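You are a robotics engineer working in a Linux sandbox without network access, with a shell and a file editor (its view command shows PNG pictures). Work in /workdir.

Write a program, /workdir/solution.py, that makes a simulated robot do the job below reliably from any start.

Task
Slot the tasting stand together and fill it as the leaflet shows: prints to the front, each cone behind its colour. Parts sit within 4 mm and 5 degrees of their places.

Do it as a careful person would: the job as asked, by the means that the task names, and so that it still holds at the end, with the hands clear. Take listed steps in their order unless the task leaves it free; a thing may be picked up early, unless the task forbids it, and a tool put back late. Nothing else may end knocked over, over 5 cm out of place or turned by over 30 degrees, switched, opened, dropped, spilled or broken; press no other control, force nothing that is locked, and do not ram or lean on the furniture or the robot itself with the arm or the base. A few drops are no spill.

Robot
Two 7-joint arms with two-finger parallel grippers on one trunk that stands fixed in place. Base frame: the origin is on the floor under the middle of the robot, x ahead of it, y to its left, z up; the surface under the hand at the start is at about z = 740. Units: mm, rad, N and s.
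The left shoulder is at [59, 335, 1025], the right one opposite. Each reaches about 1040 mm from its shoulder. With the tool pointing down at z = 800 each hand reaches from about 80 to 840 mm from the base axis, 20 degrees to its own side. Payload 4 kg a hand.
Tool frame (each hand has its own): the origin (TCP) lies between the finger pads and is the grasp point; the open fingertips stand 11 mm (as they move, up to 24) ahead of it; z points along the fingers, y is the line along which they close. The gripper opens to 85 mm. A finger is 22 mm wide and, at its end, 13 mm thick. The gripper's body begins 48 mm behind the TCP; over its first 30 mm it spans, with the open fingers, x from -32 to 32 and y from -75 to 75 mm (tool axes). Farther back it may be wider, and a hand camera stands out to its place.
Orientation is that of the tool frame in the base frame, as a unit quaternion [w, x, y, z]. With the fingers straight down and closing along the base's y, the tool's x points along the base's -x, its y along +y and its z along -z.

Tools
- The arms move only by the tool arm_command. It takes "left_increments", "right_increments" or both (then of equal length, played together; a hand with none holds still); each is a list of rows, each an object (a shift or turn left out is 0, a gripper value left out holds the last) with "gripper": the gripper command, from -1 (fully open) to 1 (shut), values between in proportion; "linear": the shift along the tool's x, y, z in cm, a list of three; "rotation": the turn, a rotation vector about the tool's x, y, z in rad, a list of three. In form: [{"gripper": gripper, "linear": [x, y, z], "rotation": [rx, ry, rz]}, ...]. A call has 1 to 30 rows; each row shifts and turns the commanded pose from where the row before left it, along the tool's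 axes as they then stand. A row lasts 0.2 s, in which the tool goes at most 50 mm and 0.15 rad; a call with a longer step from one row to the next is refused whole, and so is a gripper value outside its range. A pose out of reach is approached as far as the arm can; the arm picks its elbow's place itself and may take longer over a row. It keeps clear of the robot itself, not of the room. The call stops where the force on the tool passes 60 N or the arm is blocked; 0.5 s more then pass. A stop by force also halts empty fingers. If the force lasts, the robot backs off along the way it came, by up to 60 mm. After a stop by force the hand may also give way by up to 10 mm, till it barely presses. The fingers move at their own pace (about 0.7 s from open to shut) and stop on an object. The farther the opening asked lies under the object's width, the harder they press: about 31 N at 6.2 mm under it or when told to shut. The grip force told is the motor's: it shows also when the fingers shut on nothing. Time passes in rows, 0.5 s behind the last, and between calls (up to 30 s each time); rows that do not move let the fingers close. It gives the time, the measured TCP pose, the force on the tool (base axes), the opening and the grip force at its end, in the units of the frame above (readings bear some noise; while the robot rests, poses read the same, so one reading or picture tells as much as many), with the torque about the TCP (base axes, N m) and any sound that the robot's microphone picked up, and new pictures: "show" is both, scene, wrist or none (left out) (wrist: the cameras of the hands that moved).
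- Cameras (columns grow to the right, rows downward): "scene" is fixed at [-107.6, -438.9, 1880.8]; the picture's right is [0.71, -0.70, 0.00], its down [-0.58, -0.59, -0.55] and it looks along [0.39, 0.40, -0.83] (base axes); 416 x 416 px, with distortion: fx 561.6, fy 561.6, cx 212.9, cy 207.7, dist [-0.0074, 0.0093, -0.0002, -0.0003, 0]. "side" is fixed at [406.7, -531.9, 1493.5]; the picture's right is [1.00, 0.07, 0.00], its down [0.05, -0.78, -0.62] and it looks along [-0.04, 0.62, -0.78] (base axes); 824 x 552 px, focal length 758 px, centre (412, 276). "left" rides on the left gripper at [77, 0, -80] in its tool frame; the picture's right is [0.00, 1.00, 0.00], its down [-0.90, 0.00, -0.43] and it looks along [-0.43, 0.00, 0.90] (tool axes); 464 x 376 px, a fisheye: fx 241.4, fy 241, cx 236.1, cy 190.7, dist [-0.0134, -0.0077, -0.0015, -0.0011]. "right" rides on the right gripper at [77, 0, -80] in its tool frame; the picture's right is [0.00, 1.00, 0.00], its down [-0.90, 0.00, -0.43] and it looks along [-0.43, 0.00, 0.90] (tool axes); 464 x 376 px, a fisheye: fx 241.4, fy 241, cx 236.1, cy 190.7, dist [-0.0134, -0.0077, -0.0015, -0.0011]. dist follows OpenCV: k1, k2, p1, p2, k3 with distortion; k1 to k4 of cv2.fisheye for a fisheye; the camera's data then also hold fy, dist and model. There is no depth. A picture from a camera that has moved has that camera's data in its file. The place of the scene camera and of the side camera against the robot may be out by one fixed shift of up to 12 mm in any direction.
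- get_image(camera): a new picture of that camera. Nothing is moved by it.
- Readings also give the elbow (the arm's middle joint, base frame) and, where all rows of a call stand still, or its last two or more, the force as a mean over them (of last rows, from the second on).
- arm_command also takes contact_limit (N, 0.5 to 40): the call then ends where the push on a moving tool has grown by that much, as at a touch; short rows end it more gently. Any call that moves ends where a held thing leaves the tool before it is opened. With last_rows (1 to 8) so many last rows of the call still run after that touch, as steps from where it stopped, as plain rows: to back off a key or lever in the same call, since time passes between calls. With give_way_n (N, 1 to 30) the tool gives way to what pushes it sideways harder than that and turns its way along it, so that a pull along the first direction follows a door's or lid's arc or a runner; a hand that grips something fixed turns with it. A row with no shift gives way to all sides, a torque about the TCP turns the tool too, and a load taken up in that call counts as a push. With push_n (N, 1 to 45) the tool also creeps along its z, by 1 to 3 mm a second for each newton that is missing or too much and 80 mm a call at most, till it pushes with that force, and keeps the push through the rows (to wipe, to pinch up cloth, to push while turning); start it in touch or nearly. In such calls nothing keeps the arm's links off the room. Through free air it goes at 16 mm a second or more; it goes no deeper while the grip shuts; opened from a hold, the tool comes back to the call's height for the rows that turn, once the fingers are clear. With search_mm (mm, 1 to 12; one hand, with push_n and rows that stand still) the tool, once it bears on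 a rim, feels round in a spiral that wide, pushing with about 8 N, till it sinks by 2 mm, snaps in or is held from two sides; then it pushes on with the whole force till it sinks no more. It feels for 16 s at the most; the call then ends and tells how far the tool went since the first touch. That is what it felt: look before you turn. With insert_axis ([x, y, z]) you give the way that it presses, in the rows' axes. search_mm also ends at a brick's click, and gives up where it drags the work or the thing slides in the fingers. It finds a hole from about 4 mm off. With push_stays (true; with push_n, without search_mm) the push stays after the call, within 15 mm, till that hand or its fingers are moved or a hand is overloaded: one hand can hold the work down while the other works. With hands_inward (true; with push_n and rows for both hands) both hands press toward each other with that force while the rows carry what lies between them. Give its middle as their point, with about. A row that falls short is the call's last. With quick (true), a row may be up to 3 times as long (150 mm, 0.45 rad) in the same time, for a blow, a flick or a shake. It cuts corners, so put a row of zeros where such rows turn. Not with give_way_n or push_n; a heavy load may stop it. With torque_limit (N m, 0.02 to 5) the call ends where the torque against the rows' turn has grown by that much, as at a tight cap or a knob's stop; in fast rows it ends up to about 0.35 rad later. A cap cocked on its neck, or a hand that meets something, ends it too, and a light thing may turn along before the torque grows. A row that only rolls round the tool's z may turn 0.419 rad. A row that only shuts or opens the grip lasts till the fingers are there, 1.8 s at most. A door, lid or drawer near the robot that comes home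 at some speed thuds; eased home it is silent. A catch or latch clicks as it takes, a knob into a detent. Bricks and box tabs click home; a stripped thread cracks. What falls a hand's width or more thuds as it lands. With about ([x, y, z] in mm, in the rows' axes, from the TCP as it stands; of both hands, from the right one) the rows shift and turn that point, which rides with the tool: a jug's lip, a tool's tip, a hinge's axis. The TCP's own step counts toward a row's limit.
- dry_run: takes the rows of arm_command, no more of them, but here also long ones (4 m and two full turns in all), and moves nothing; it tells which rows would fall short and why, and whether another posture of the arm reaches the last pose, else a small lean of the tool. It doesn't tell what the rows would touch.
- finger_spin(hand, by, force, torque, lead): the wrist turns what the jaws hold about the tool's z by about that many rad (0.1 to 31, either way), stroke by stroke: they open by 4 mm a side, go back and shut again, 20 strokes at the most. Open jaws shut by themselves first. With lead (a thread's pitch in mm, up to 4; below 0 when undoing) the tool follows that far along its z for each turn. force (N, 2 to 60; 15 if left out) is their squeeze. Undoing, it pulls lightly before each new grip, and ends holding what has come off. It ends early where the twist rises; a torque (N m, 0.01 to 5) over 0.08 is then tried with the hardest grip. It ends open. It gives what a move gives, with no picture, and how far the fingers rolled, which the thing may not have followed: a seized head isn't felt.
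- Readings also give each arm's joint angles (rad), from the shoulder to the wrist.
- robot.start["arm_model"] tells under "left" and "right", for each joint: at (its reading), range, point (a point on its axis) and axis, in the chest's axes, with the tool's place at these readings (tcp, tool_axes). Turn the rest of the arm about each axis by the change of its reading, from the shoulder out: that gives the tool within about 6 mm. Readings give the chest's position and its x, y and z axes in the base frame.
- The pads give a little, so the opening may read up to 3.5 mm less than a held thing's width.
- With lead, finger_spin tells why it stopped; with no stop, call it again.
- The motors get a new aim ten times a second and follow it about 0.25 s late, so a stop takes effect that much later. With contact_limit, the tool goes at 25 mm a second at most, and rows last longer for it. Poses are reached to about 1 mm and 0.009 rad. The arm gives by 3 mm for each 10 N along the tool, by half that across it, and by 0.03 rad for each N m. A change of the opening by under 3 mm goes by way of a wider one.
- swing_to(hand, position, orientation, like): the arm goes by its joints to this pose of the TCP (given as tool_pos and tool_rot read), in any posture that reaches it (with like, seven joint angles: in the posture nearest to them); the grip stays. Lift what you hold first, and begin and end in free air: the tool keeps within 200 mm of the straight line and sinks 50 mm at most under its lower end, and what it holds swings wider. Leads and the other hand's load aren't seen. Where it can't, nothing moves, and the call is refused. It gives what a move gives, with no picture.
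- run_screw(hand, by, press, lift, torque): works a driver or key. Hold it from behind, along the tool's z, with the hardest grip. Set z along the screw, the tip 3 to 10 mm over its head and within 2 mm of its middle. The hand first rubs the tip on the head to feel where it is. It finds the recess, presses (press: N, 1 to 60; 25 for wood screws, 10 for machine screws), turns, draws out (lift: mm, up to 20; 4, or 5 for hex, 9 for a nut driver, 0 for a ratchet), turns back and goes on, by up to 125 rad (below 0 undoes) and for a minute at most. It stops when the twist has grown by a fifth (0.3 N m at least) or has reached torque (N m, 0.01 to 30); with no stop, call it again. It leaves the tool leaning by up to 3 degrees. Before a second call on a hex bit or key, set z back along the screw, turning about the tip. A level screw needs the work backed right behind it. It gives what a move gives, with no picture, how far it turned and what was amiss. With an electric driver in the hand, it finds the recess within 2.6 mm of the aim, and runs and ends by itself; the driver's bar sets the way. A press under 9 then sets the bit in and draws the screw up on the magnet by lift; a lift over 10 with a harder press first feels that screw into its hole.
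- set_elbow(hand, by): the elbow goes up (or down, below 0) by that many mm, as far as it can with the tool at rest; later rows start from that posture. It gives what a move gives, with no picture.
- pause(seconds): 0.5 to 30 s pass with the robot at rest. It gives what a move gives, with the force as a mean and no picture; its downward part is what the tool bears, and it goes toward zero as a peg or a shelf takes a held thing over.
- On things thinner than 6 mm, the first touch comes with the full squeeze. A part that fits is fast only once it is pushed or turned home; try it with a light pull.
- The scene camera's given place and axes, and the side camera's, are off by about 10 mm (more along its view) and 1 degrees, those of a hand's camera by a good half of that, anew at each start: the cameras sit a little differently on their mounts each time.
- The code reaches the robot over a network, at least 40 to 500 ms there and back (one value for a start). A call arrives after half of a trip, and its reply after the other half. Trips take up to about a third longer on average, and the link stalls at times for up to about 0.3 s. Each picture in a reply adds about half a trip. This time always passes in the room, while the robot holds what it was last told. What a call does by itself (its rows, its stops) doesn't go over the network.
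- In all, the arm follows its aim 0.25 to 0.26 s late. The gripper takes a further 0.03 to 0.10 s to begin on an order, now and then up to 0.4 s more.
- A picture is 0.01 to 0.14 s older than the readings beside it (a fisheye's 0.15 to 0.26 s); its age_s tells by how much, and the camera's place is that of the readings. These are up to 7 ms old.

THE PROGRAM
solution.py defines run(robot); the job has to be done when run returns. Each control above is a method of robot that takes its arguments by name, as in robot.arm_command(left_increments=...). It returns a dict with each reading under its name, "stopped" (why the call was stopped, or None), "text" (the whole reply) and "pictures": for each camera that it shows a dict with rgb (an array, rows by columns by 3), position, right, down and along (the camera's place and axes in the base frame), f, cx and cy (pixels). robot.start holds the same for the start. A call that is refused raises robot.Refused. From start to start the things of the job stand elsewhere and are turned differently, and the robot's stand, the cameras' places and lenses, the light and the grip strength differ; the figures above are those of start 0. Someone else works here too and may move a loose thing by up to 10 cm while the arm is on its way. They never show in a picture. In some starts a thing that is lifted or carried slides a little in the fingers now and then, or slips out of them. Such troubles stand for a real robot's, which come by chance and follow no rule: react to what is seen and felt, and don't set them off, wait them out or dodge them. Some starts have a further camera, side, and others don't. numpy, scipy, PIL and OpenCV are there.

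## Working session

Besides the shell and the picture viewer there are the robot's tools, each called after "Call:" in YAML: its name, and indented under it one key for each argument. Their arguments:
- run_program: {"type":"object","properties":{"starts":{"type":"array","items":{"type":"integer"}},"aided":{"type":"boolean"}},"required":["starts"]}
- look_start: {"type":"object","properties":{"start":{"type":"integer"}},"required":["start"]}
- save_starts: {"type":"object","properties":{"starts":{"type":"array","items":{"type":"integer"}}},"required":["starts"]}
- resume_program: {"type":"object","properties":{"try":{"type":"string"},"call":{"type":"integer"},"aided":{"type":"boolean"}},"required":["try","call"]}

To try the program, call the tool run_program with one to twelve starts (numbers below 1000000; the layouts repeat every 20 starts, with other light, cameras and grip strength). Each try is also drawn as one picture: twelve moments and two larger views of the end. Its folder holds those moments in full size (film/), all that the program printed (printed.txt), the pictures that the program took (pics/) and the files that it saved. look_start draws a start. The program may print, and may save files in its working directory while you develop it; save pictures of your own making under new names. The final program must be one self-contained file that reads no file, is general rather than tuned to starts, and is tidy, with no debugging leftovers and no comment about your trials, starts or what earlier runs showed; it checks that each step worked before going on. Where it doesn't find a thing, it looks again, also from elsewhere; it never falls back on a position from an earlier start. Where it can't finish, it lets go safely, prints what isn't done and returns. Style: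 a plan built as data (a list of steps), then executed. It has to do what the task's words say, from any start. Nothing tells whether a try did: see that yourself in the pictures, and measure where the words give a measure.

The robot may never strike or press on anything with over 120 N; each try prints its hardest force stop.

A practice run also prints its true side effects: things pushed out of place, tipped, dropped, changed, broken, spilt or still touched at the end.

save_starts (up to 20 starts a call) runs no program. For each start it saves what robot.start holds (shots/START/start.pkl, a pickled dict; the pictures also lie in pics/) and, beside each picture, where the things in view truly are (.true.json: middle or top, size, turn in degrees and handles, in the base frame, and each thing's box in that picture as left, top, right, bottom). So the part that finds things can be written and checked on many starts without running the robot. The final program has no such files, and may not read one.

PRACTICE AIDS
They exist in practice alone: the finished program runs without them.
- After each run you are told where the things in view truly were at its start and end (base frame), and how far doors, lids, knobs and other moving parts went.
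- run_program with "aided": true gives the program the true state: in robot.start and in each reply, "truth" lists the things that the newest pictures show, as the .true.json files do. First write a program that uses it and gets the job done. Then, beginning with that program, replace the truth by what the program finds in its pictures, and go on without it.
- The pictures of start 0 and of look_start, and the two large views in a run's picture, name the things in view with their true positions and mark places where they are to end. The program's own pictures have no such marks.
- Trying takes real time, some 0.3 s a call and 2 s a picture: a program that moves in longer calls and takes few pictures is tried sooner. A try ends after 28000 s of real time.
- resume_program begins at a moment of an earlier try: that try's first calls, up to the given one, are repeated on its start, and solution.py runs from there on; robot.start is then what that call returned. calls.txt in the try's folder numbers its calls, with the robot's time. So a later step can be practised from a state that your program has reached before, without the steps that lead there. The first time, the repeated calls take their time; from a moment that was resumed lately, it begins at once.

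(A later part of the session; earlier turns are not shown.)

Call:
run_program:
  starts: [20,21,22,23,24,26]

```text
start 20: the program ran to its end; ended at 117 s after 25 calls; force stops 0; side effects: none; picture: runs/014_start20/film.png
truly, at the start (base frame, mm): stand plinth middle [402.0, -10.0, 752.0], turned -92.0 degrees; side board middle [447.0, 304.0, 795.0], turned -75.0 degrees; side board middle [487.0, 315.0, 795.0], turned -75.0 degrees; label rail middle [406.0, 293.0, 771.0], turned -75.0 degrees; sign board middle [528.0, 326.0, 813.0], turned -75.0 degrees; cone shelf middle [261.0, 316.0, 757.0], turned -86.0 degrees; red sample cone middle [451.0, -218.0, 806.0], turned -83.0 degrees; yellow sample cone middle [300.0, -237.0, 806.0], turned -83.0 degrees; green sample cone middle [526.0, -209.0, 806.0], turned -83.0 degrees; blue sample cone middle [375.0, -228.0, 806.0], turned -83.0 degrees; toothpick pot middle [529.0, -5.0, 769.0], turned -116.0 degrees; cone carrier middle [413.0, -223.0, 782.0], turned -83.0 degrees; leaflet middle [697.0, -15.0, 873.0], turned -92.0 degrees; board rest middle [467.0, 309.0, 752.0], turned -75.0 degrees; shelf rest middle [261.0, 316.0, 747.0], turned -86.0 degrees; cover knob middle [506.0, 500.0, 753.0], turned 90.0 degrees
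truly, at the end (base frame, mm): stand plinth middle [402.0, -10.0, 752.0], turned -92.0 degrees; side board middle [447.0, 304.0, 795.0], turned -75.0 degrees; side board middle [487.0, 315.0, 795.0], turned -75.0 degrees; label rail middle [406.0, 293.0, 771.0], turned -75.0 degrees; sign board middle [528.0, 326.0, 813.0], turned -75.0 degrees; cone shelf middle [261.0, 316.0, 757.0], turned -86.0 degrees; red sample cone middle [451.0, -218.0, 806.0], turned -83.0 degrees; yellow sample cone middle [300.0, -237.0, 806.0], turned -83.0 degrees; green sample cone middle [526.0, -209.0, 806.0], turned -83.0 degrees; blue sample cone middle [375.0, -228.0, 806.0], turned -83.0 degrees; toothpick pot middle [529.0, -5.0, 769.0], turned -116.0 degrees; press arm middle [466.0, -595.0, 827.0], turned -90.0 degrees; pink snack pot middle [280.0, 610.0, 765.0], turned -88.0 degrees; red snack pot middle [280.0, 722.0, 765.0], turned -87.0 degrees; cloth cover middle [466.0, -610.0, 798.0], turned -90.0 degrees; teal snack pot middle [393.0, 609.0, 765.0], turned -94.0 degrees
Stopped: the pictures of the plinth don't agree. Not done: the whole job.

start 21: the program ran to its end; ended at 812 s after 327 calls; force stops 0; side effects: none; picture: runs/014_start21/film.png
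truly, at the start (base frame, mm): stand plinth middle [550.0, -31.0, 752.0], turned -84.0 degrees; side board middle [539.0, 325.0, 795.0], turned -83.0 degrees; side board middle [581.0, 330.0, 795.0], turned -83.0 degrees; label rail middle [497.0, 320.0, 771.0], turned -83.0 degrees; sign board middle [622.0, 335.0, 813.0], turned -83.0 degrees; cone shelf middle [377.0, 233.0, 757.0], turned -102.0 degrees; red sample cone middle [544.0, -280.0, 806.0], turned -96.0 degrees; yellow sample cone middle [392.0, -264.0, 806.0], turned -96.0 degrees; green sample cone middle [619.0, -287.0, 806.0], turned -96.0 degrees; blue sample cone middle [468.0, -272.0, 806.0], turned -96.0 degrees; toothpick pot middle [404.0, -19.0, 769.0], turned 77.0 degrees; board rest middle [560.0, 328.0, 752.0], turned -83.0 degrees; shelf rest middle [377.0, 233.0, 747.0], turned -102.0 degrees; cone carrier middle [506.0, -276.0, 782.0], turned -96.0 degrees; seed jar middle [421.0, 500.0, 763.0], turned -90.0 degrees; jar lid middle [521.0, 500.0, 746.0], turned 90.0 degrees
truly, at the end (base frame, mm): stand plinth middle [550.0, -31.0, 752.0], turned -84.0 degrees; side board middle [581.0, -143.0, 798.0], turned 6.0 degrees; side board middle [557.0, 86.0, 798.0], turned -174.0 degrees; label rail middle [519.0, -34.0, 824.0], turned -84.0 degrees; sign board middle [618.0, -23.0, 866.0], turned -84.0 degrees; cone shelf middle [568.0, -28.0, 842.0], turned 96.0 degrees; red sample cone middle [560.0, 52.0, 826.0], turned 30.0 degrees; yellow sample cone middle [565.0, -1.0, 825.0], turned -1.0 degrees; green sample cone middle [571.0, -55.0, 826.0], turned 30.0 degrees; blue sample cone middle [577.0, -107.0, 825.0], turned 44.0 degrees; toothpick pot middle [493.0, -107.0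, 777.0], turned 144.0 degrees; pink snack pot middle [380.0, 610.0, 765.0], turned -88.0 degrees; red snack pot middle [380.0, 723.0, 765.0], turned -87.0 degrees; red scrap tray middle [389.0, -725.0, 751.0], turned -90.0 degrees; seed jar middle [421.0, 500.0, 763.0], turned -90.0 degrees; press arm middle [566.0, -595.0, 827.0], turned -90.0 degrees
The stand is built and filled.

start 22: the program ran to its end; ended at 1250 s after 530 calls; force stops 0; side effects: none; picture: runs/014_start22/film.png
truly, at the start (base frame, mm): stand plinth middle [403.0, -38.0, 752.0], turned -88.0 degrees; side board middle [416.0, 313.0, 795.0], turned -101.0 degrees; side board middle [458.0, 305.0, 795.0], turned -101.0 degrees; label rail middle [375.0, 320.0, 771.0], turned -101.0 degrees; sign board middle [499.0, 297.0, 813.0], turned -101.0 degrees; cone shelf middle [256.0, 296.0, 757.0], turned -89.0 degrees; red sample cone middle [439.0, -255.0, 806.0], turned -94.0 degrees; yellow sample cone middle [288.0, -244.0, 806.0], turned -94.0 degrees; green sample cone middle [515.0, -261.0, 806.0], turned -94.0 degrees; blue sample cone middle [364.0, -250.0, 806.0], turned -94.0 degrees; toothpick pot middle [274.0, -112.0, 769.0], turned 26.0 degrees; cone carrier middle [402.0, -253.0, 782.0], turned -94.0 degrees; leaflet middle [679.0, -125.0, 873.0], turned -86.0 degrees; board rest middle [437.0, 309.0, 752.0], turned -101.0 degrees; thumb nut middle [466.0, -494.0, 803.0], turned -90.0 degrees; cover knob middle [506.0, 500.0, 753.0], turned 90.0 degrees
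truly, at the end (base frame, mm): stand plinth middle [403.0, -38.0, 752.0], turned -88.0 degrees; side board middle [425.0, -152.0, 798.0], turned 2.0 degrees; side board middle [417.0, 78.0, 798.0], turned -178.0 degrees; label rail middle [372.0, -39.0, 824.0], turned -88.0 degrees; sign board middle [471.0, -35.0, 866.0], turned -88.0 degrees; cone shelf middle [421.0, -37.0, 842.0], turned -88.0 degrees; red sample cone middle [419.0, 43.0, 825.0], turned 9.0 degrees; yellow sample cone middle [421.0, -10.0, 825.0], turned 40.0 degrees; green sample cone middle [423.0, -63.0, 825.0], turned 9.0 degrees; blue sample cone middle [424.0, -116.0, 825.0], turned -5.0 degrees; toothpick pot middle [340.0, -111.0, 777.0], turned 119.0 degrees; press arm middle [466.0, -595.0, 827.0], turned -90.0 degrees; pink snack pot middle [280.0, 610.0, 765.0], turned -88.0 degrees; cloth cover middle [466.0, -610.0, 798.0], turned -90.0 degrees; red snack pot middle [280.0, 723.0, 765.0], turned -87.0 degrees; thumb nut middle [466.0, -726.0, 803.0], turned -90.0 degrees
The stand is built and filled.

start 23: the program ran to its end; ended at 821 s after 344 calls; force stops 0; side effects: none; picture: runs/014_start23/film.png
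truly, at the start (base frame, mm): stand plinth middle [580.0, -62.0, 752.0], turned -86.0 degrees; side board middle [571.0, 259.0, 795.0], turned -83.0 degrees; side board middle [612.0, 265.0, 795.0], turned -83.0 degrees; label rail middle [529.0, 254.0, 771.0], turned -83.0 degrees; sign board middle [654.0, 270.0, 813.0], turned -83.0 degrees; cone shelf middle [429.0, 227.0, 757.0], turned -87.0 degrees; red sample cone middle [596.0, -308.0, 806.0], turned -98.0 degrees; yellow sample cone middle [446.0, -288.0, 806.0], turned -98.0 degrees; green sample cone middle [672.0, -318.0, 806.0], turned -98.0 degrees; blue sample cone middle [521.0, -298.0, 806.0], turned -98.0 degrees; toothpick pot middle [391.0, -54.0, 769.0], turned -167.0 degrees; cone carrier middle [559.0, -303.0, 782.0], turned -98.0 degrees; shelf rest middle [429.0, 227.0, 747.0], turned -87.0 degrees; board rest middle [592.0, 262.0, 752.0], turned -83.0 degrees; leaflet middle [835.0, -142.0, 873.0], turned -92.0 degrees; burnt heating bar middle [436.0, -495.0, 756.0], turned -90.0 degrees
truly, at the end (base frame, mm): stand plinth middle [580.0, -62.0, 752.0], turned -86.0 degrees; side board middle [607.0, -176.0, 798.0], turned 4.0 degrees; side board middle [590.0, 53.0, 798.0], turned 4.0 degrees; label rail middle [549.0, -65.0, 824.0], turned -86.0 degrees; sign board middle [649.0, -58.0, 866.0], turned -86.0 degrees; cone shelf middle [599.0, -61.0, 842.0], turned -86.0 degrees; red sample cone middle [592.0, 18.0, 825.0], turned -18.0 degrees; yellow sample cone middle [597.0, -34.0, 825.0], turned 12.0 degrees; green sample cone middle [601.0, -88.0, 825.0], turned -123.0 degrees; blue sample cone middle [605.0, -141.0, 825.0], turned 57.0 degrees; toothpick pot middle [519.0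, -137.0, 777.0], turned -103.0 degrees; red snack pot middle [430.0, 673.0, 765.0], turned -87.0 degrees; pink snack pot middle [430.0, 560.0, 765.0], turned -88.0 degrees; burnt heating bar middle [436.0, -495.0, 756.0], turned -90.0 degrees; red scrap tray middle [439.0, -775.0, 751.0], turned -90.0 degrees; card rest middle [436.0, -495.0, 746.0], turned -90.0 degrees
The stand is built and filled.

start 24: the program ran to its end; ended at 910 s after 362 calls; force stops 0; side effects: none; picture: runs/014_start24/film.png
truly, at the start (base frame, mm): stand plinth middle [502.0, -74.0, 752.0], turned -98.0 degrees; side board middle [482.0, 262.0, 795.0], turned -92.0 degrees; side board middle [524.0, 261.0, 795.0], turned -92.0 degrees; label rail middle [440.0, 263.0, 771.0], turned -92.0 degrees; sign board middle [566.0, 259.0, 813.0], turned -92.0 degrees; cone shelf middle [321.0, 263.0, 757.0], turned -81.0 degrees; red sample cone middle [467.0, -315.0, 806.0], turned -93.0 degrees; yellow sample cone middle [316.0, -308.0, 806.0], turned -93.0 degrees; green sample cone middle [543.0, -318.0, 806.0], turned -93.0 degrees; blue sample cone middle [392.0, -312.0, 806.0], turned -93.0 degrees; toothpick pot middle [323.0, -132.0, 769.0], turned 104.0 degrees; cone carrier middle [430.0, -313.0, 782.0], turned -93.0 degrees; board rest middle [503.0, 261.0, 752.0], turned -92.0 degrees; burnt heating bar middle [336.0, -495.0, 756.0], turned -90.0 degrees; shelf rest middle [321.0, 263.0, 747.0], turned -81.0 degrees; card rest middle [336.0, -495.0, 746.0], turned -90.0 degrees
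truly, at the end (base frame, mm): stand plinth middle [503.0, -74.0, 752.0], turned -98.0 degrees; side board middle [506.0, -191.0, 798.0], turned 172.0 degrees; side board middle [536.0, 37.0, 798.0], turned 172.0 degrees; label rail middle [471.0, -70.0, 824.0], turned -98.0 degrees; sign board middle [571.0, -84.0, 866.0], turned -98.0 degrees; cone shelf middle [521.0, -76.0, 842.0], turned -98.0 degrees; red sample cone middle [531.0, 2.0, 826.0], turned -175.0 degrees; yellow sample cone middle [524.0, -50.0, 825.0], turned 46.0 degrees; green sample cone middle [517.0, -103.0, 826.0], turned 19.0 degrees; blue sample cone middle [510.0, -155.0, 825.0], turned 32.0 degrees; toothpick pot middle [428.0, -135.0, 777.0], turned -86.0 degrees; press arm middle [516.0, -645.0, 827.0], turned -90.0 degrees; burnt heating bar middle [336.0, -495.0, 756.0], turned -90.0 degrees; cloth cover middle [516.0, -660.0, 798.0], turned -90.0 degrees; red scrap tray middle [339.0, -775.0, 751.0], turned -90.0 degrees; card rest middle [336.0, -495.0, 746.0], turned -90.0 degrees
The stand is built and filled.

start 26: the program ran to its end; ended at 1016 s after 354 calls; force stops 0; side effects: none; picture: runs/014_start26/film.png
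truly, at the start (base frame, mm): stand plinth middle [405.0, 36.0, 752.0], turned -96.0 degrees; side board middle [449.0, 365.0, 795.0], turned -79.0 degrees; side board middle [490.0, 373.0, 795.0], turned -79.0 degrees; label rail middle [408.0, 357.0, 771.0], turned -79.0 degrees; sign board middle [532.0, 381.0, 813.0], turned -79.0 degrees; cone shelf middle [302.0, 333.0, 757.0], turned -81.0 degrees; red sample cone middle [448.0, -192.0, 806.0], turned -91.0 degrees; yellow sample cone middle [296.0, -190.0, 806.0], turned -91.0 degrees; green sample cone middle [524.0, -193.0, 806.0], turned -91.0 degrees; blue sample cone middle [372.0, -191.0, 806.0], turned -91.0 degrees; toothpick pot middle [354.0, -287.0, 769.0], turned -110.0 degrees; board rest middle [470.0, 369.0, 752.0], turned -79.0 degrees; cone carrier middle [410.0, -192.0, 782.0], turned -91.0 degrees; shelf rest middle [302.0, 333.0, 747.0], turned -81.0 degrees; leaflet middle [685.0, -51.0, 873.0], turned -88.0 degrees; cover knob middle [506.0, 550.0, 753.0], turned 90.0 degrees
truly, at the end (base frame, mm): stand plinth middle [405.0, 36.0, 752.0], turned -96.0 degrees; side board middle [413.0, -80.0, 798.0], turned -5.0 degrees; side board middle [434.0, 149.0, 798.0], turned 175.0 degrees; label rail middle [374.0, 39.0, 824.0], turned -95.0 degrees; sign board middle [473.0, 30.0, 866.0], turned -95.0 degrees; cone shelf middle [424.0, 34.0, 842.0], turned -95.0 degrees; red sample cone middle [431.0, 114.0, 826.0], turned -171.0 degrees; yellow sample cone middle [426.0, 61.0, 826.0], turned 66.0 degrees; green sample cone middle [421.0, 7.0, 826.0], turned 9.0 degrees; blue sample cone middle [417.0, -46.0, 826.0], turned 19.0 degrees; toothpick pot middle [333.0, -27.0, 777.0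], turned 108.0 degrees; press arm middle [466.0, -545.0, 827.0], turned -90.0 degrees; pink snack pot middle [280.0, 660.0, 765.0], turned -88.0 degrees; seed jar middle [321.0, 550.0, 763.0], turned -90.0 degrees; red scrap tray middle [289.0, -675.0, 751.0], turned -90.0 degrees; teal snack pot middle [393.0, 660.0, 765.0], turned -94.0 degrees
The stand is built and filled.
```

View /workdir/runs/014_start22/film.png

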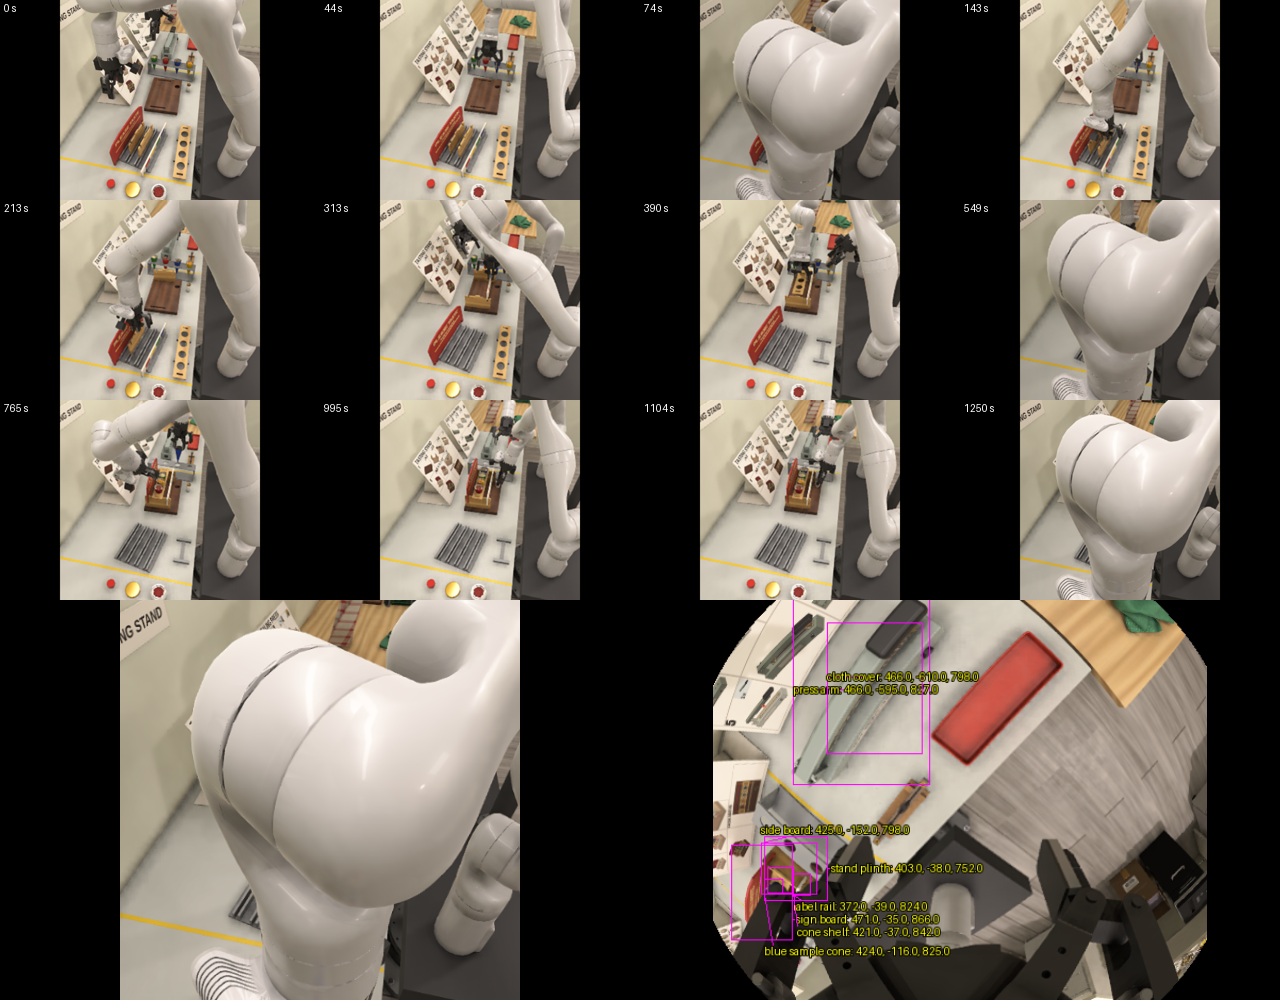

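```bash
cd /workdir; for s in 21 22 23 24 26; do echo == $s; grep -E "TROUBLE|labels|PRINT|pot\?" runs/014_start$s/log.txt | cut -c1-200; grep -c short runs/014_start$s/log.txt; done; echo; cat runs/014_start20/log.txt | cut -c1-220 | tail -50; cat dev/tail_dev.py
```

```text
== 21
   pot? 1.15 0.81 [404. -20.]
   pot? 0.84 0.31 [704.  72.]
   pot? 0.81 0.43 [ 372. -360.]
   pot? 0.71 0.22 [ 428. -432.]
   pot? 0.69 0.19 [ 428. -392.]
   pot? 0.66 0.4 [528. 368.]
labels [[0.98, 0.0, 0.0, 0.0], [0.0, 0.93, 0.0, 0.0], [0.0, 0.0, 1.0, 0.0], [0.0, 0.0, 0.0, 1.0]] sign 0.3524356484413147 0.5850287675857544
PRINT The stand is built and filled.
7
== 22
   pot? 1.24 0.72 [ 272. -112.]
   pot? 0.83 0.37 [588. -56.]
   pot? 0.72 0.24 [696.  40.]
   pot? 0.7 0.25 [588.  -4.]
   pot? 0.69 0.32 [ 608. -184.]
   pot? 0.68 0.22 [716. -72.]
labels [[1.0, 0.0, 0.0, 0.0], [0.0, 0.99, 0.0, 0.0], [0.0, 0.0, 1.0, 0.0], [0.0, 0.0, 0.0, 1.0]] sign 0.36893635988235474 0.5257977247238159
TROUBLE Blocked("the left arm didn't get through")
TROUBLE Trouble("the toothpick pot doesn't go in")
TROUBLE Trouble("the toothpick pot doesn't go in")
PRINT The stand is built and filled.
31
== 23
   pot? 1.09 0.78 [388. -52.]
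   pot? 0.93 0.36 [752. -68.]
   pot? 0.79 0.33 [ 756. -196.]
   pot? 0.73 0.24 [560. 296.]
   pot? 0.69 0.3 [576. 208.]
   pot? 0.68 0.38 [ 748. -276.]
labels [[1.0, 0.0, 0.0, 0.0], [0.0, 0.99, 0.0, 0.0], [0.0, 0.0, 0.99, 0.0], [0.0, 0.0, 0.0, 0.95]] sign 0.3843163847923279 0.53671795129776
PRINT The stand is built and filled.
10
== 24
   pot? 1.17 0.69 [ 324. -132.]
   pot? 0.88 0.32 [652.  24.]
   pot? 0.75 0.42 [672.  60.]
   pot? 0.73 0.33 [ 664. -104.]
   pot? 0.72 0.22 [ 376. -404.]
   pot? 0.71 0.5 [512. 492.]
labels [[1.0, 0.0, 0.0, 0.0], [0.0, 0.99, 0.0, 0.0], [0.0, 0.0, 0.99, 0.0], [0.0, 0.0, 0.0, 0.95]] sign 0.34248772263526917 0.5884458422660828
PRINT The stand is built and filled.
7
== 26
   pot? 0.83 0.69 [ 352. -292.]
   pot? 0.8 0.36 [596.  20.]
   pot? 0.73 0.37 [ 608. -108.]
   pot? 0.72 0.25 [452. 328.]
   pot? 0.67 0.38 [440. 380.]
   pot? 0.67 0.44 [476. 428.]
labels [[1.0, 0.0, 0.0, 0.0], [0.0, 1.0, 0.0, 0.0], [0.0, 0.0, 1.0, 0.0], [0.0, 0.0, 0.0, 1.0]] sign 0.37628573179244995 0.5356595516204834
PRINT The stand is built and filled.
6

#1 1s arm_c l 2  [476.0, 261.4, 1085.7] F [0.3, 0.2, -0.3] T [-0.02, 0.02, -0.01] w 85.5 0.1 q  
#2 2s arm_c r 2  [519.8, -158.0, 1024.5] F [-0.2, 0.1, 0.1] T [0.02, -0.02, 0.01] w 85.1 0.0 q  
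#3 4s arm_c r 7  [400.6, -190.0, 1078.7] F [0.0, 0.7, -0.2] T [0.02, -0.01, -0.01] w 85.1 0.1 q  
#4 5s arm_c r 2  [400.8, -190.1, 1078.6] F [-0.4, 0.2, -0.1] T [0.02, 0.02, 0.01] w 85.1 0.0 q  
look 0 right [400.9 -190.1 1078.7|-180.0 t9.9]
#5 7s arm_c l 6  [398.9, 190.2, 1080.5] F [-0.4, 0.9, -0.1] T [0.01, -0.01, 0.04] w 85.5 0.0 q  
#6 8s arm_c l 2  [399.1, 190.3, 1080.5] F [-0.3, 0.3, -0.2] T [0.0, -0.02, 0.0] w 85.5 0.1 q  
look 1 left [399.3 190.3 1080.7|-179.9 t9.9]
  search brown 0.81 [404.0 -8.0 740.0|88.0 t0.0] 0.6s
  fit#0 plinth [0, 1] [401.4 -8.6 740.0|88.3 t0.0] d [-0.7  2.6 -0.   0.  -0.   0.3] 0.39/204 0.74/204
  fit#1 plinth [0, 1] [403.7 -8.5 740.0|-92.3 t0.0] d [ 0.5 -0.3  0.   0.   0.  -0.3] 0.97/204 0.66/204
#7 15s arm_c r 30  [289.9, -640.4, 1092.8] F [-0.8, -0.3, -0.1] T [0.02, 0.03, 0.01] w 85.1 0.0 q [-0.9, 0.2, 0.1, 1.5, -0.0, 1.4, 0.1] 
#8 16s arm_c r 2  [289.8, -640.1, 1092.6] F [0.3, 0.3, 0.6] T [0.0, -0.02, 0.01] w 85.1 0.1 q  
#9 36s arm_c l 16  [403.8, 51.1, 913.3] F [0.3, 0.2, -0.3] T [0.01, -0.01, -0.04] w 85.5 0.0 q [2.7, -0.6, 2.0, 2.0, 0.3, 0.6, 0.8] 
#10 37s arm_c l 2  [403.9, 51.2, 913.3] F [-0.4, -0.5, -0.5] T [-0.02, 0.02, 0.0] w 85.5 0.0 q  
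look 2 left [404.0 51.4 913.3|-90.2 t24.8]
#11 72s arm_c l 23  [287.7, 638.7, 1089.3] F [-0.7, 0.1, 1.1] T [0.01, 0.02, -0.01] w 85.5 0.0 q [1.2, -0.3, 1.9, 1.6, 0.3, 1.5, -0.3] 
#12 79s swing l 0  [287.7, 639.0, 1089.0] F [0.4, 0.4, 0.8] T [-0.04, -0.02, 0.01] w 85.5 0.0 q [-0.9, 0.2, 0.0, 1.5, -0.0, 1.4, 0.1] 
#13 85s arm_c r 30  [347.5, -29.1, 922.7] F [0.4, 1.2, -0.2] T [0.0, 0.01, 0.0] w 85.1 0.0 q [0.3, 0.5, -0.9, 1.9, 0.8, 1.0, 1.4] 
#14 87s arm_c r 3  [349.4, -9.8, 917.1] F [0.0, -0.4, 0.1] T [0.01, -0.01, -0.01] w 85.1 0.2 q  
#15 88s arm_c r 2  [349.8, -8.8, 917.1] F [-0.8, 0.0, -0.3] T [0.01, 0.01, 0.01] w 85.1 0.1 q  
look 3 right [350.1 -8.8 917.0|-179.9 t15.1]
#16 94s arm_c r 30  [390.2, 36.4, 915.2] F [-0.9, 0.4, 0.1] T [0.02, 0.03, 0.0] w 85.1 0.0 q [1.0, 0.5, 0.0, 1.6, 0.3, 1.0, -1.6] 
#17 97s arm_c r 11  [402.3, 50.4, 914.6] F [-0.3, -0.6, 0.0] T [0.0, 0.02, -0.02] w 85.1 0.0 q [1.1, 0.9, 0.3, 1.1, 0.1, 1.6, -2.5] 
#18 98s arm_c r 2  [402.2, 50.5, 914.7] F [-0.3, 0.5, 0.3] T [0.02, -0.01, 0.02] w 85.1 0.1 q  
look 4 right [402.7 49.7 915.0|-89.5 t25.0]
#19 102s arm_c r 16  [384.9, -97.4, 923.5] F [-0.3, 0.5, 0.3] T [0.04, 0.0, 0.02] w 85.1 0.0 q [0.6, 0.3, -0.1, 2.0, 0.2, 0.8, -0.9] 
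#20 103s arm_c r 2  [384.8, -97.4, 923.2] F [-0.4, 0.1, 0.2] T [-0.01, -0.01, 0.0] w 85.1 0.0 q  
look 5 right [385.5 -97.9 923.1|-0.3 t10.1]
#21 105s arm_c r 9  [440.1, 81.6, 921.7] F [-0.2, -1.1, 0.0] T [-0.02, -0.01, 0.0] w 85.1 0.0 q [0.7, 0.8, -0.2, 1.1, 0.0, 1.4, -0.8] 
#22 106s arm_c r 2  [440.1, 81.4, 921.8] F [-0.3, -0.4, -0.3] T [0.02, 0.03, -0.02] w 85.1 0.2 q  
look 6 right [440.5 81.1 921.7|0.0 t10.0]
#23 110s arm_c r 17  [403.1, -53.6, 919.2] F [0.1, 0.0, -0.5] T [0.01, 0.03, 0.0] w 85.1 0.1 q [-0.1, 0.5, -0.8, 1.9, 0.1, 0.7, 0.9] 
#24 111s arm_c r 2  [403.1, -53.5, 919.2] F [0.9, 0.4, -0.3] T [0.01, -0.02, -0.02] w 85.1 0.0 q  
look 7 right [403.6 -54.0 919.3|90.4 t20.4]
  fit#2 plinth [2, 3, 4, 5, 6, 7] [403.2 -9.9 740.0|-91.6 t0.0] d [ 1.4 -0.4  0.   0.  -0.   0.7] 1.00/198 1.00/204 1.00/191 1.00/191 0.99/204 1.00/194
  fit#3 plinth [2, 3, 4, 5, 6, 7] [403.3 -10.0 740.0|88.5 t0.0] d [-1.5  0.3  0.  -0.   0.   0.8] 0.76/198 0.78/204 0.76/191 0.75/191 0.77/204 0.75/194
PRINT Stopped: the pictures of the plinth don't agree. Not done: the whole job.
#25 117s arm_c r 23  [288.9, -638.9, 1091.7] F [0.4, -0.3, 0.7] T [0.0, 0.02, 0.01] w 85.1 0.0 q [-1.1, 0.2, -0.2, 1.5, 0.0, 1.5, 0.0] 
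END unseen things [0.0 0.0 0.0|0.0 t0.0]
END plinth [403.2 -9.9 740.0|-91.6 t0.0]
END leaflet [517.4 -8.5 740.0|-90.0 t0.0]
END mount left [ 1.97  0.25  0.83 -3.03 -6.68 -0.32] [146.2  144.73 134.05]
END mount right [-2.38 -2.32  0.55 -7.44  2.9  -9.94] [189.88 187.22 172.77]
END real 234s cpu 100s


# ==== development hooks
import pickle as _pk, builtins as _b, traceback as _tb, os as _os
np.set_printoptions(suppress=True, precision=2, linewidth=200)
_LOG = None; _N = [0]; _CELL = [None]; _T0 = [time.time()]
def dbg(*a):
    global _LOG
    if _LOG is None: _LOG = open('log.txt', 'w')
    _b.print(*a, file=_LOG, flush=True)
def print(*a):
    _b.print(*a); dbg('PRINT', *a)
def _ps(p): return '[%.1f %.1f %.1f|%.1f t%.1f]' % (*p[:3, 3], heading(p), math.degrees(math.acos(min(1, abs(p[2, 2])))))
_look = Cell.look
def _look2(self, arm):
    v = _look(self, arm); v.id = _N[0]; _N[0] += 1; _CELL[0] = self
    _os.makedirs('views', exist_ok=True)
    _pk.dump(dict(pic=v.lens, hand=arm.name, robot=(v.robot.centres, v.robot.halves, v.robot.axes), offset=arm.camera.offset, white=arm.camera.white,
                  things={k: t.pose for k, t in self.things.items()}), open('views/%03d.pkl' % v.id, 'wb'))
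    dbg('look', v.id, arm.name, _ps(arm.tool)); return v
Cell.look = _look2
_fit = fit; _F = []
def fit(thing, views, others, play, *a, **k):
    p0 = thing.pose; s = _fit(thing, views, others, play, *a, **k)
    d = to_twist(inverse(p0) @ thing.pose); d[3:] = np.degrees(d[3:])
    dbg('  fit#%d' % len(_F), thing.name, [v.id for v in views], _ps(thing.pose), 'd', d.round(1), ' '.join('%.2f/%d' % x for x in s))
    _F.append((thing.name, [v.id for v in views], p0, thing.pose, (others.centres, others.halves, others.axes), play, [v.camera.offset for v in views]))
    _pk.dump(_F, open('fits.pkl', 'wb')); return s
_search = search
def search(views, marks, *a, **k):
    if len(a) > 3: return _search(views, marks, *a)
    t = time.process_time(); r = _search(views, marks, *a, **k); dbg('  search', marks[0][1], '%.2f' % r[0], _ps(r[1]), '%.1fs' % (time.process_time() - t)); return r
class _Proxy:
    def __init__(s, r): s._r = r; s.start = r.start; s.Refused = r.Refused; s.n = 0
    def __getattr__(s, name):
        def call(**k):
            s.n += 1
            try: r = getattr(s._r, name)(**k)
            except s.Refused as e: dbg('REFUSED', name, e); raise
            if name not in ('get_image', 'dry_run'):
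                h = k.get('hand') or ('left' if 'left_increments' in k else 'right')
                rows = k.get(h + '_increments', [])
                extra = [l for l in r['text'].split('\n') if not l.startswith(('left_', 'right_', 'time_s', 'chest', 'left joints', 'right joints'))]
                dbg('#%d %.0fs' % (s.n, r['time_s']), name[:5], h[0], len(rows), {a: b for a, b in k.items() if a in ('contact_limit', 'push_n', 'search_mm')} or '', r[h + '_tool_pos'], 'F', r[h + '_force'], 'T', r[h + '_torque'], 'w', r[h + '_grip_width'], r[h + '_grasp_force'],
                    'q', np.round(r[h + '_joint angles'], 1).tolist() if len(rows) > 8 or name != 'arm_command' else '', ' | '.join(extra).replace('the force on the tool changed by as much as was asked; the commanded pose now lies on the row\'s line, as far along as the tool got', 'touch')[:260])
            return r
        return call
_run = run
def run(robot):
    try: _run(_Proxy(robot))
    except Exception: dbg(_tb.format_exc()); raise
    finally:
        c = _CELL[0]
        if c:
            for k, t in c.things.items(): dbg('END', k, _ps(t.pose))
            for a in c.arms: dbg('END mount', a.name, to_twist(a.camera.offset) * [1, 1, 1, 1e3, 1e3, 1e3], a.camera.white)
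        dbg('END real %.0fs cpu %.0fs' % (time.time() - _T0[0], time.process_time()))
```

```bash
cd /workdir; grep -n -B12 -A14 "didn't get through" runs/014_start22/log.txt | cut -c1-260; head -5 runs/014_start20/calls.txt | cut -c1-300; ls runs/014_start20
```

```text
298-  fit#66 cone shelf [43, 44] [422.3 -36.9 840.9|-88.1 t1.6] d [ -0.3   0.6 -10.   -0.8  -1.4  -0.1] 0.85/117 0.49/182
299-  fit#67 cone shelf [43, 44] [421.3 -36.3 846.5|-88.7 t4.3] d [-1.2 -0.4 -4.3 -0.5 -0.2 -0.8] 0.60/110 0.40/177
300-  fit#68 cone shelf [43, 44] [421.0 -36.6 847.3|-87.5 t4.1] d [-0.4 -0.7 -3.7 -0.9  0.   0.5] 0.32/117 0.32/178
301-  fit#69 cone shelf [43, 44] [420.1 -36.4 858.5|-87.9 t2.5] d [-0.9 -1.6 -0.5 -1.  -2.3  0.1] 0.29/106 0.24/180
302-  fit#70 cone shelf [43, 44] [420.6 -36.1 857.8|-88.7 t8.7] d [-1.2 -1.  -1.1  0.4 -4.7 -0.7] 0.27/106 0.38/176
303-  fit#71 cone shelf [43, 44] [419.3 -38.2 861.2|-88.4 t3.7] d [ 0.7 -2.4  2.3 -1.  -0.4 -0.4] 0.17/103 0.18/179
304-   SEATED cone shelf True [-0.06  0.19 -0.73 -0.27 -0.04 -0.27]
305-STEP sign board
306-   choice left 0.0 [-0.  0. -1.] 61
307-#148 415s arm_c l 2  [288.8, -36.0, 1002.9] F [0.8, -0.2, -0.6] T [0.01, 0.0, 0.03] w 23.9 0.0 q  
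308-#149 423s arm_c l 30  [288.8, -36.2, 1247.0] F [0.2, 0.8, -0.1] T [0.03, -0.01, 0.01] w 23.9 0.2 q [0.6, 0.3, -1.2, 1.3, 1.0, 1.8, 1.5] left hand out of reach, approached as far as the arm can: row 10 (row 10: the arm would meet the robot's body; short by 
309-#150 424s arm_c l 4  [327.8, -37.1, 1200.2] F [-0.9, -0.8, -0.5] T [0.0, 0.01, -0.03] w 23.9 0.0 q  
310:TROUBLE Blocked("the left arm didn't get through")
311-#151 427s arm_c r 11 {'contact_limit': 15} [421.2, -36.7, 925.4] F [-0.6, 0.5, -0.1] T [-0.01, -0.02, -0.01] w 62.4 0.1 q [0.2, 0.6, -0.8, 1.6, 0.5, 1.1, 0.5] 
312-   choice left 0.0 [-0.  0. -1.] 61
313-#152 434s arm_c r 24  [290.5, -639.4, 1089.4] F [1.4, 0.2, 0.2] T [0.01, -0.02, -0.01] w 62.4 0.0 q [-1.1, 0.2, -0.2, 1.5, 0.0, 1.4, 0.0] 
314-#153 439s arm_c l 18  [500.2, 297.9, 926.5] F [-0.1, 0.9, -0.5] T [-0.02, -0.03, -0.02] w 23.9 0.1 q [-0.5, 0.6, -0.9, 1.7, 0.5, 1.1, 1.2] 
315-#154 440s arm_c l 2  [500.1, 297.8, 926.6] F [-0.3, 0.2, 0.1] T [-0.02, -0.02, 0.03] w 23.9 0.1 q  
316-look 45 left [499.9 297.9 926.8|-100.3 t0.9]
317-  fit#72 sign board [45] [498.9 297.0 745.8|-100.8 t1.3] d [-0.1  0.1 -0.  -0.4 -0.  -0.2] 0.59/76
318-#155 441s arm_c l 3 {'contact_limit': 6} [502.5, 296.0, 925.7] F [-0.6, -0.8, 0.1] T [0.02, -0.02, -0.03] w 23.9 0.1 q  
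319-#156 443s arm_c l 5 {'contact_limit': 6} [501.9, 296.4, 907.2] F [-0.3, 0.0, -0.5] T [-0.03, 0.02, 0.04] w 23.9 0.1 q  
320-#157 447s arm_c l 17 {'contact_limit': 5} [501.9, 296.0, 865.0] F [0.0, -0.3, -0.5] T [-0.02, 0.0, -0.02] w 23.9 0.1 q [-0.4, 0.7, -0.8, 1.7, 0.6, 1.0, 1.1] 
321-#158 450s arm_c l 5  [502.0, 296.0, 865.2] F [0.2, 0.0, 0.1] T [-0.02, -0.01, -0.03] w 6.2 33.6 q  
322-#159 453s arm_c l 14 {'contact_limit': 12} [502.1, 297.0, 910.5] F [0.7, 0.2, -1.9] T [0.01, -0.03, -0.01] w 6.2 33.3 q [-0.5, 0.6, -0.9, 1.7, 0.5, 1.1, 1.2] 
323-#160 458s arm_c l 20  [470.3, -35.3, 985.3] F [0.1, 0.3, -2.0] T [0.03, -0.02, -0.02] w 6.2 33.6 q [0.3, 0.7, -0.8, 1.2, 0.5, 1.4, 0.5] 
324-#161 460s arm_c r 2  [290.5, -639.5, 1089.4] F [0.1, -0.6, 0.3] T [0.02, -0.01, 0.02] w 85.0 0.0 q  
1 1.0 s arm_command
2 1.9 s arm_command
3 3.9 s arm_command
4 4.9 s arm_command
5 6.7 s arm_command
calls.txt
film
film.png
fits.pkl
log.txt
pics
printed.txt
solution.py
views
```

```bash
cd /workdir; sed -n '/STEP toothpick/,$p' runs/014_start22/log.txt | grep -E "^STEP|choice|off |short|SEATED|TROUBLE|early|fit.* tooth" | cut -c1-200 | head -90
```

```text
STEP toothpick pot
   choice left 2.2 [-0.26  0.   -0.97] 54
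  fit#168 toothpick pot [84] [274.0 -112.1 740.9|90.0 t0.2] d [-0.  -0.3 -0.2 -0.  -0.1 -0. ] 0.84/68
  fit#169 toothpick pot [85] [273.8 -112.1 740.4|90.0 t0.5] d [ 0.1  0.2 -0.5  0.1 -0.3 -0. ] 0.87/68
  fit#171 toothpick pot [86, 87] [341.3 -109.5 790.3|-177.8 t0.7] d [-0.  -0.1  2.   0.  -0.6  0. ] 0.81/52 0.58/33
  fit#172 toothpick pot [86, 87] [338.6 -109.7 790.9|-177.8 t4.0] d [-1.1 -0.   2.7  0.1  2.1  0. ] 0.67/60 0.47/32
  fit#173 toothpick pot [86, 87] [346.0 -109.4 789.0|-177.8 t5.4] d [-0.9 -0.1  0.2  0.  -0.6  0. ] 0.57/51 0.53/32
  fit#174 toothpick pot [86, 87] [340.6 -109.6 783.8|-177.8 t0.9] d [0.7 0.  1.4 0.  0.9 0. ] 0.87/55 0.48/27
  fit#175 toothpick pot [86, 87] [339.2 -109.7 781.4|-177.8 t3.3] d [-2.   0.  -0.7  0.   2.7  0. ] 0.70/63 0.54/28
  fit#176 toothpick pot [86, 87] [343.0 -109.6 780.8|-177.8 t5.0] d [ 2.4  0.1 -1.7  0.  -1.  -0. ] 0.80/56 0.57/28
  fit#177 toothpick pot [86, 87] [341.0 -109.6 777.3|-177.8 t1.2] d [ 0.2  0.   0.9 -0.   1.2  0. ] 0.69/59 0.57/30
  fit#178 toothpick pot [86, 87] [338.5 -109.7 777.3|-177.8 t4.7] d [-1.1  0.   1.   0.1  1.3 -0. ] 0.60/65 0.51/35
  fit#179 toothpick pot [86, 87] [344.1 -109.6 777.4|-177.8 t7.4] d [1.  0.1 0.8 0.  1.4 0. ] 0.86/57 0.56/27
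  fit#180 toothpick pot [86, 87] [340.7 -109.6 770.3|-177.8 t0.5] d [ 0.5 -0.  -0.  -0.   0.4  0. ] 0.45/64 0.47/32
  fit#181 toothpick pot [86, 87] [338.1 -109.9 770.1|-177.8 t5.6] d [-0.8  0.1 -0.2 -0.   0.4 -0. ] 0.43/68 0.44/32
  fit#182 toothpick pot [86, 87] [343.7 -109.6 771.6|-177.8 t6.3] d [ 1.5  0.1  1.  -0.   0.3 -0. ] 0.59/61 0.42/31
  fit#183 toothpick pot [86, 87] [340.5 -109.6 764.5|-177.8 t0.2] d [ 0.8 -0.   0.2 -0.1 -0.1  0. ] 0.48/67 0.67/30
  fit#184 toothpick pot [86, 87] [338.1 -109.8 764.5|-177.8 t5.1] d [-0.8  0.1  0.2 -0.   0.9  0. ] 0.44/63 0.59/29
  fit#185 toothpick pot [86, 87] [344.0 -109.6 765.1|-177.8 t5.9] d [ 1.2  0.1  0.5 -0.  -0.1  0. ] 0.40/65 0.61/36
  fit#186 toothpick pot [86, 87] [342.4 -109.4 795.6|-177.8 t1.3] d [-1.2 -0.1 -0.8  0.2 -1.2 -0. ] 0.64/58 0.45/33
  fit#187 toothpick pot [86, 87] [338.7 -109.6 796.6|-177.8 t5.9] d [-1.4 -0.1  0.4  0.2  0.1 -0. ] 0.53/60 0.39/31
  fit#188 toothpick pot [86, 87] [345.4 -109.4 797.5|-177.8 t5.7] d [-0.3 -0.   0.8  0.1 -0.3 -0. ] 0.40/45 0.53/30
   off [-1.   -1.2  22.88  0.3  -0.58  0.13]
  fit#190 toothpick pot [88, 89] [340.0 -110.6 768.5|-177.8 t1.6] d [ 0.9 -0.   0.7 -0.  -1.3 -0. ] 0.79/52 0.53/32
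  fit#191 toothpick pot [88, 89] [337.4 -110.8 768.5|-177.8 t4.7] d [-0.1  0.   0.7  0.   1.5 -0. ] 0.62/60 0.38/29
  fit#192 toothpick pot [88, 89] [345.3 -110.3 767.4|-177.8 t5.0] d [-0.6 -0.2 -0.9 -0.1 -0.8 -0. ] 0.77/44 0.28/32
  fit#193 toothpick pot [88, 89] [340.2 -110.6 762.5|-177.8 t0.7] d [ 0.8 -0.   0.7 -0.   0.9  0. ] 0.84/44 0.73/15
  fit#194 toothpick pot [88, 89] [337.9 -110.6 762.0|-177.8 t4.4] d [-0.7 -0.1  0.3  0.2  1.9 -0. ] 0.53/51 0.35/20
  fit#195 toothpick pot [88, 89] [344.5 -110.5 762.2|-177.8 t5.9] d [0.2 0.  0.  0.  0.1 0. ] 0.70/44 0.00/17
  fit#196 toothpick pot [88, 89] [340.2 -110.6 756.0|-177.8 t0.6] d [ 0.7 -0.   0.2 -0.   0.8  0. ] 0.73/48 0.71/17
  fit#197 toothpick pot [88, 89] [338.2 -110.7 756.1|-177.8 t5.5] d [-1.  -0.1  0.4  0.1  0.7  0. ] 0.42/52 0.50/22
  fit#198 toothpick pot [88, 89] [342.9 -110.7 756.2|-177.8 t6.3] d [ 1.8  0.2  0.1 -0.1  0.5  0. ] 0.87/46 1.00/13
  fit#199 toothpick pot [88, 89] [340.2 -110.6 750.0|-177.8 t0.4] d [ 0.7 -0.   0.2  0.1  0.6 -0. ] 0.40/47 0.80/15
  fit#200 toothpick pot [88, 89] [337.7 -110.7 749.7|-177.8 t5.4] d [-0.5 -0.  -0.1  0.1  0.9 -0. ] 0.40/50 0.44/18
  fit#201 toothpick pot [88, 89] [343.4 -110.7 750.6|-177.8 t6.2] d [ 1.2  0.2  0.5 -0.1  0.4  0. ] 0.61/46 1.00/12
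  fit#202 toothpick pot [88, 89] [340.2 -110.7 743.9|-177.8 t0.4] d [ 0.7 -0.   0.1  0.   0.6 -0. ] 0.40/48 0.86/14
  fit#203 toothpick pot [88, 89] [337.2 -110.7 743.8|-177.8 t5.3] d [-0.1 -0.   0.   0.   1.  -0. ] 0.40/47 0.69/13
  fit#204 toothpick pot [88, 89] [343.7 -110.6 745.1|-177.8 t6.1] d [ 0.9  0.1  1.  -0.1  0.3  0. ] 0.41/46 1.00/12
  fit#205 toothpick pot [88, 89] [341.1 -110.6 775.7|-177.8 t0.2] d [-0.2 -0.1 -0.1  0.   0.1 -0. ] 0.49/47 0.26/31
  fit#206 toothpick pot [88, 89] [337.6 -110.7 775.5|-177.8 t6.8] d [-0.5 -0.  -0.2  0.2 -0.6  0. ] 0.58/65 0.23/30
  fit#207 toothpick pot [88, 89] [343.4 -110.5 776.4|-177.8 t6.8] d [ 1.2  0.   0.3 -0.1  1.  -0. ] 0.49/43 0.04/24
   off [ 0.33  0.1   1.1   0.17 -1.58  0.11]
  fit#209 toothpick pot [90, 91] [340.1 -110.6 768.2|-177.7 t0.4] d [ 0.3 -0.1  0.8 -0.  -0.4 -0. ] 0.68/59 0.53/32
  fit#210 toothpick pot [90, 91] [336.1 -110.7 767.9|-177.7 t5.0] d [ 0.6 -0.1  0.5 -0.   0.9  0. ] 0.52/60 0.54/28
  fit#211 toothpick pot [90, 91] [344.6 -110.5 767.6|-177.7 t5.1] d [-0.6  0.  -0.4 -0.1 -0.9 -0. ] 0.67/51 0.39/33
  fit#212 toothpick pot [90, 91] [340.3 -110.6 762.4|-177.7 t1.7] d [ 0.  -0.   1.  -0.   1.6  0. ] 0.79/43 0.84/19
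  fit#213 toothpick pot [90, 91] [336.1 -110.7 761.1|-177.7 t5.3] d [ 0.5 -0.1 -0.3  0.1  0.6  0. ] 0.42/52 0.25/20
  fit#214 toothpick pot [90, 91] [342.8 -110.6 760.8|-177.7 t5.2] d [ 1.3  0.1 -0.9  0.  -0.9 -0. ] 0.79/43 0.68/19
  fit#215 toothpick pot [90, 91] [340.7 -110.5 755.5|-177.7 t1.7] d [-0.3 -0.1  0.1 -0.   1.6  0. ] 0.72/47 0.68/19
  fit#216 toothpick pot [90, 91] [338.4 -110.7 755.6|-177.7 t5.1] d [-1.7 -0.   0.4  0.1  0.9  0. ] 0.49/55 0.52/23
  fit#217 toothpick pot [90, 91] [342.7 -110.6 756.8|-177.7 t6.3] d [ 1.2  0.1  1.1  0.1  0.2 -0. ] 0.83/46 0.93/15
  fit#218 toothpick pot [90, 91] [340.4 -110.5 749.7|-177.7 t0.5] d [-0.1 -0.1  0.3  0.1  0.5 -0. ] 0.41/49 0.64/14
  fit#219 toothpick pot [90, 91] [337.8 -110.7 749.3|-177.7 t5.1] d [-1.2 -0.   0.   0.1  0.8  0. ] 0.43/51 0.44/18
  fit#220 toothpick pot [90, 91] [343.1 -110.6 750.7|-177.7 t6.1] d [ 0.8  0.1  0.9 -0.   0.1  0. ] 0.63/46 0.93/14
  fit#221 toothpick pot [90, 91] [340.4 -110.5 743.4|-177.7 t0.3] d [-0.1 -0.1 -0.  -0.   0.2 -0. ] 0.33/46 0.82/11
  fit#222 toothpick pot [90, 91] [337.3 -110.7 743.6|-177.7 t5.3] d [-0.7 -0.1  0.3  0.1  0.7  0. ] 0.45/47 0.55/11
  fit#223 toothpick pot [90, 91] [343.4 -110.5 743.7|-177.7 t5.4] d [ 0.5  0.  -0.1  0.  -0.6 -0. ] 0.35/46 0.83/12
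  fit#224 toothpick pot [90, 91] [339.8 -110.6 774.8|-177.7 t0.2] d [ 0.5 -0.  -0.7  0.   0.  -0. ] 0.46/56 0.50/32
  fit#225 toothpick pot [90, 91] [336.2 -110.6 774.2|-177.7 t6.5] d [ 0.3 -0.2 -1.2  0.1 -0.6  0. ] 0.44/68 0.41/29
  fit#226 toothpick pot [90, 91] [343.7 -110.5 776.1|-177.7 t6.7] d [ 0.2 -0.   0.3 -0.1  0.6  0. ] 0.45/44 0.23/30
   off [ 0.48  0.    0.75 -0.15 -0.4   0.05]
   short 19.4 [-0.41  0.32]
  fit#228 toothpick pot [92, 93] [342.0 -110.4 767.9|-177.7 t1.1] d [-0.4  0.1  0.5 -0.2  1.   0. ] 0.54/56 0.52/31
  fit#229 toothpick pot [92, 93] [336.8 -110.6 768.1|-177.6 t5.3] d [ 1.3  0.   0.6 -0.2  0.9  0. ] 0.46/57 0.41/27
  fit#230 toothpick pot [92, 93] [344.9 -110.3 767.2|-177.7 t4.5] d [ 0.4  0.1 -0.6 -0.2 -1.4 -0. ] 0.57/56 0.39/33
  fit#231 toothpick pot [92, 93] [340.4 -110.6 762.4|-177.7 t1.0] d [ 1.2  0.2  1.  -0.2  0.8  0. ] 0.70/47 0.41/17
  fit#232 toothpick pot [92, 93] [337.5 -110.4 760.9|-177.6 t4.8] d [ 0.5 -0.1 -0.5  0.1  1.4  0. ] 0.55/49 0.22/18
  fit#233 toothpick pot [92, 93] [344.3 -110.3 761.5|-177.7 t5.8] d [ 0.9  0.  -0.2 -0.2 -0.1  0. ] 0.78/46 0.59/17
  fit#234 toothpick pot [92, 93] [341.5 -110.5 756.0|-177.7 t1.5] d [ 0.2  0.1  0.6 -0.1  1.5  0. ] 0.55/49 0.47/17
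  fit#235 toothpick pot [92, 93] [338.3 -110.6 755.4|-177.6 t5.3] d [-0.3  0.2  0.  -0.2  0.9  0. ] 0.35/51 0.43/21
  fit#236 toothpick pot [92, 93] [345.1 -110.3 757.5|-177.7 t7.7] d [-0.1  0.1  1.7 -0.2  1.9 -0. ] 0.82/44 0.53/15
  fit#237 toothpick pot [92, 93] [341.8 -110.5 749.8|-177.7 t0.7] d [-0.2  0.2  0.4 -0.1  0.5 -0. ] 0.31/48 0.57/14
  fit#238 toothpick pot [92, 93] [338.1 -110.7 749.3|-177.6 t6.0] d [-0.1  0.3 -0.  -0.4  0.3 -0. ] 0.43/51 0.29/17
  fit#239 toothpick pot [92, 93] [345.4 -110.2 751.3|-177.7 t7.4] d [-0.4  0.   1.4 -0.1  1.5 -0. ] 0.55/44 0.83/12
  fit#240 toothpick pot [92, 93] [341.7 -110.7 743.6|-177.7 t0.8] d [-0.1  0.3  0.2 -0.4  0.1  0. ] 0.35/46 0.64/11
  fit#241 toothpick pot [92, 93] [337.6 -110.7 743.5|-177.6 t6.0] d [ 0.4  0.2  0.1 -0.3  0.2 -0. ] 0.40/47 0.45/11
  fit#242 toothpick pot [92, 93] [345.6 -110.2 744.0|-177.7 t5.8] d [-0.5  0.1  0.2 -0.1 -0.1 -0. ] 0.24/45 1.00/11
  fit#243 toothpick pot [92, 93] [342.2 -110.3 774.2|-177.7 t1.0] d [-0.6 -0.  -1.2 -0.1 -0.7 -0. ] 0.49/55 0.28/32
  fit#244 toothpick pot [92, 93] [337.1 -110.4 773.8|-177.6 t6.6] d [ 0.7 -0.1 -1.6  0.  -0.4  0. ] 0.40/58 0.39/28
  fit#245 toothpick pot [92, 93] [345.2 -110.2 776.3|-177.7 t6.0] d [-0.1 -0.1  0.5 -0.   0.1  0. ] 0.35/55 0.27/30
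   off [-1.58 -0.3   0.44 -0.68  0.84  0.1 ]
  fit#247 toothpick pot [94, 95] [340.0 -110.6 766.7|-178.1 t0.8] d [-0.   0.  -0.3 -0.  -0.7 -0. ] 0.77/53 0.44/32
  fit#248 toothpick pot [94, 95] [335.7 -110.6 767.3|-178.1 t5.9] d [ 0.7 -0.1  0.3  0.1  0.2 -0. ] 0.50/60 0.48/29
  fit#249 toothpick pot [94, 95] [342.0 -110.5 767.0|-178.1 t6.5] d [ 1.5  0.  -0.2  0.   0.6  0. ] 0.50/48 0.71/24
  fit#250 toothpick pot [94, 95] [340.0 -110.6 761.5|-178.1 t0.9] d [-0.   0.   0.6  0.   1.   0. ] 0.77/43 0.80/20
  fit#251 toothpick pot [94, 95] [336.5 -110.6 761.7|-178.1 t5.6] d [-0.  -0.1  0.7  0.1  0.5 -0. ] 0.35/51 0.55/22
  fit#252 toothpick pot [94, 95] [342.3 -110.4 760.0|-178.1 t4.4] d [ 1.3 -0.  -1.3  0.  -1.5 -0. ] 0.70/43 0.45/22
  fit#253 toothpick pot [94, 95] [340.0 -110.6 754.4|-178.1 t0.8] d [-0.1  0.  -0.5  0.   0.9  0. ] 0.67/45 0.61/18
  fit#254 toothpick pot [94, 95] [338.0 -110.6 754.6|-178.1 t5.1] d [-1.7  0.  -0.2  0.1  1.   0. ] 0.52/52 0.57/23
  fit#255 toothpick pot [94, 95] [342.6 -110.5 755.6|-178.1 t6.0] d [ 0.8  0.   0.3 -0.   0.1  0. ] 0.73/45 0.94/16
```

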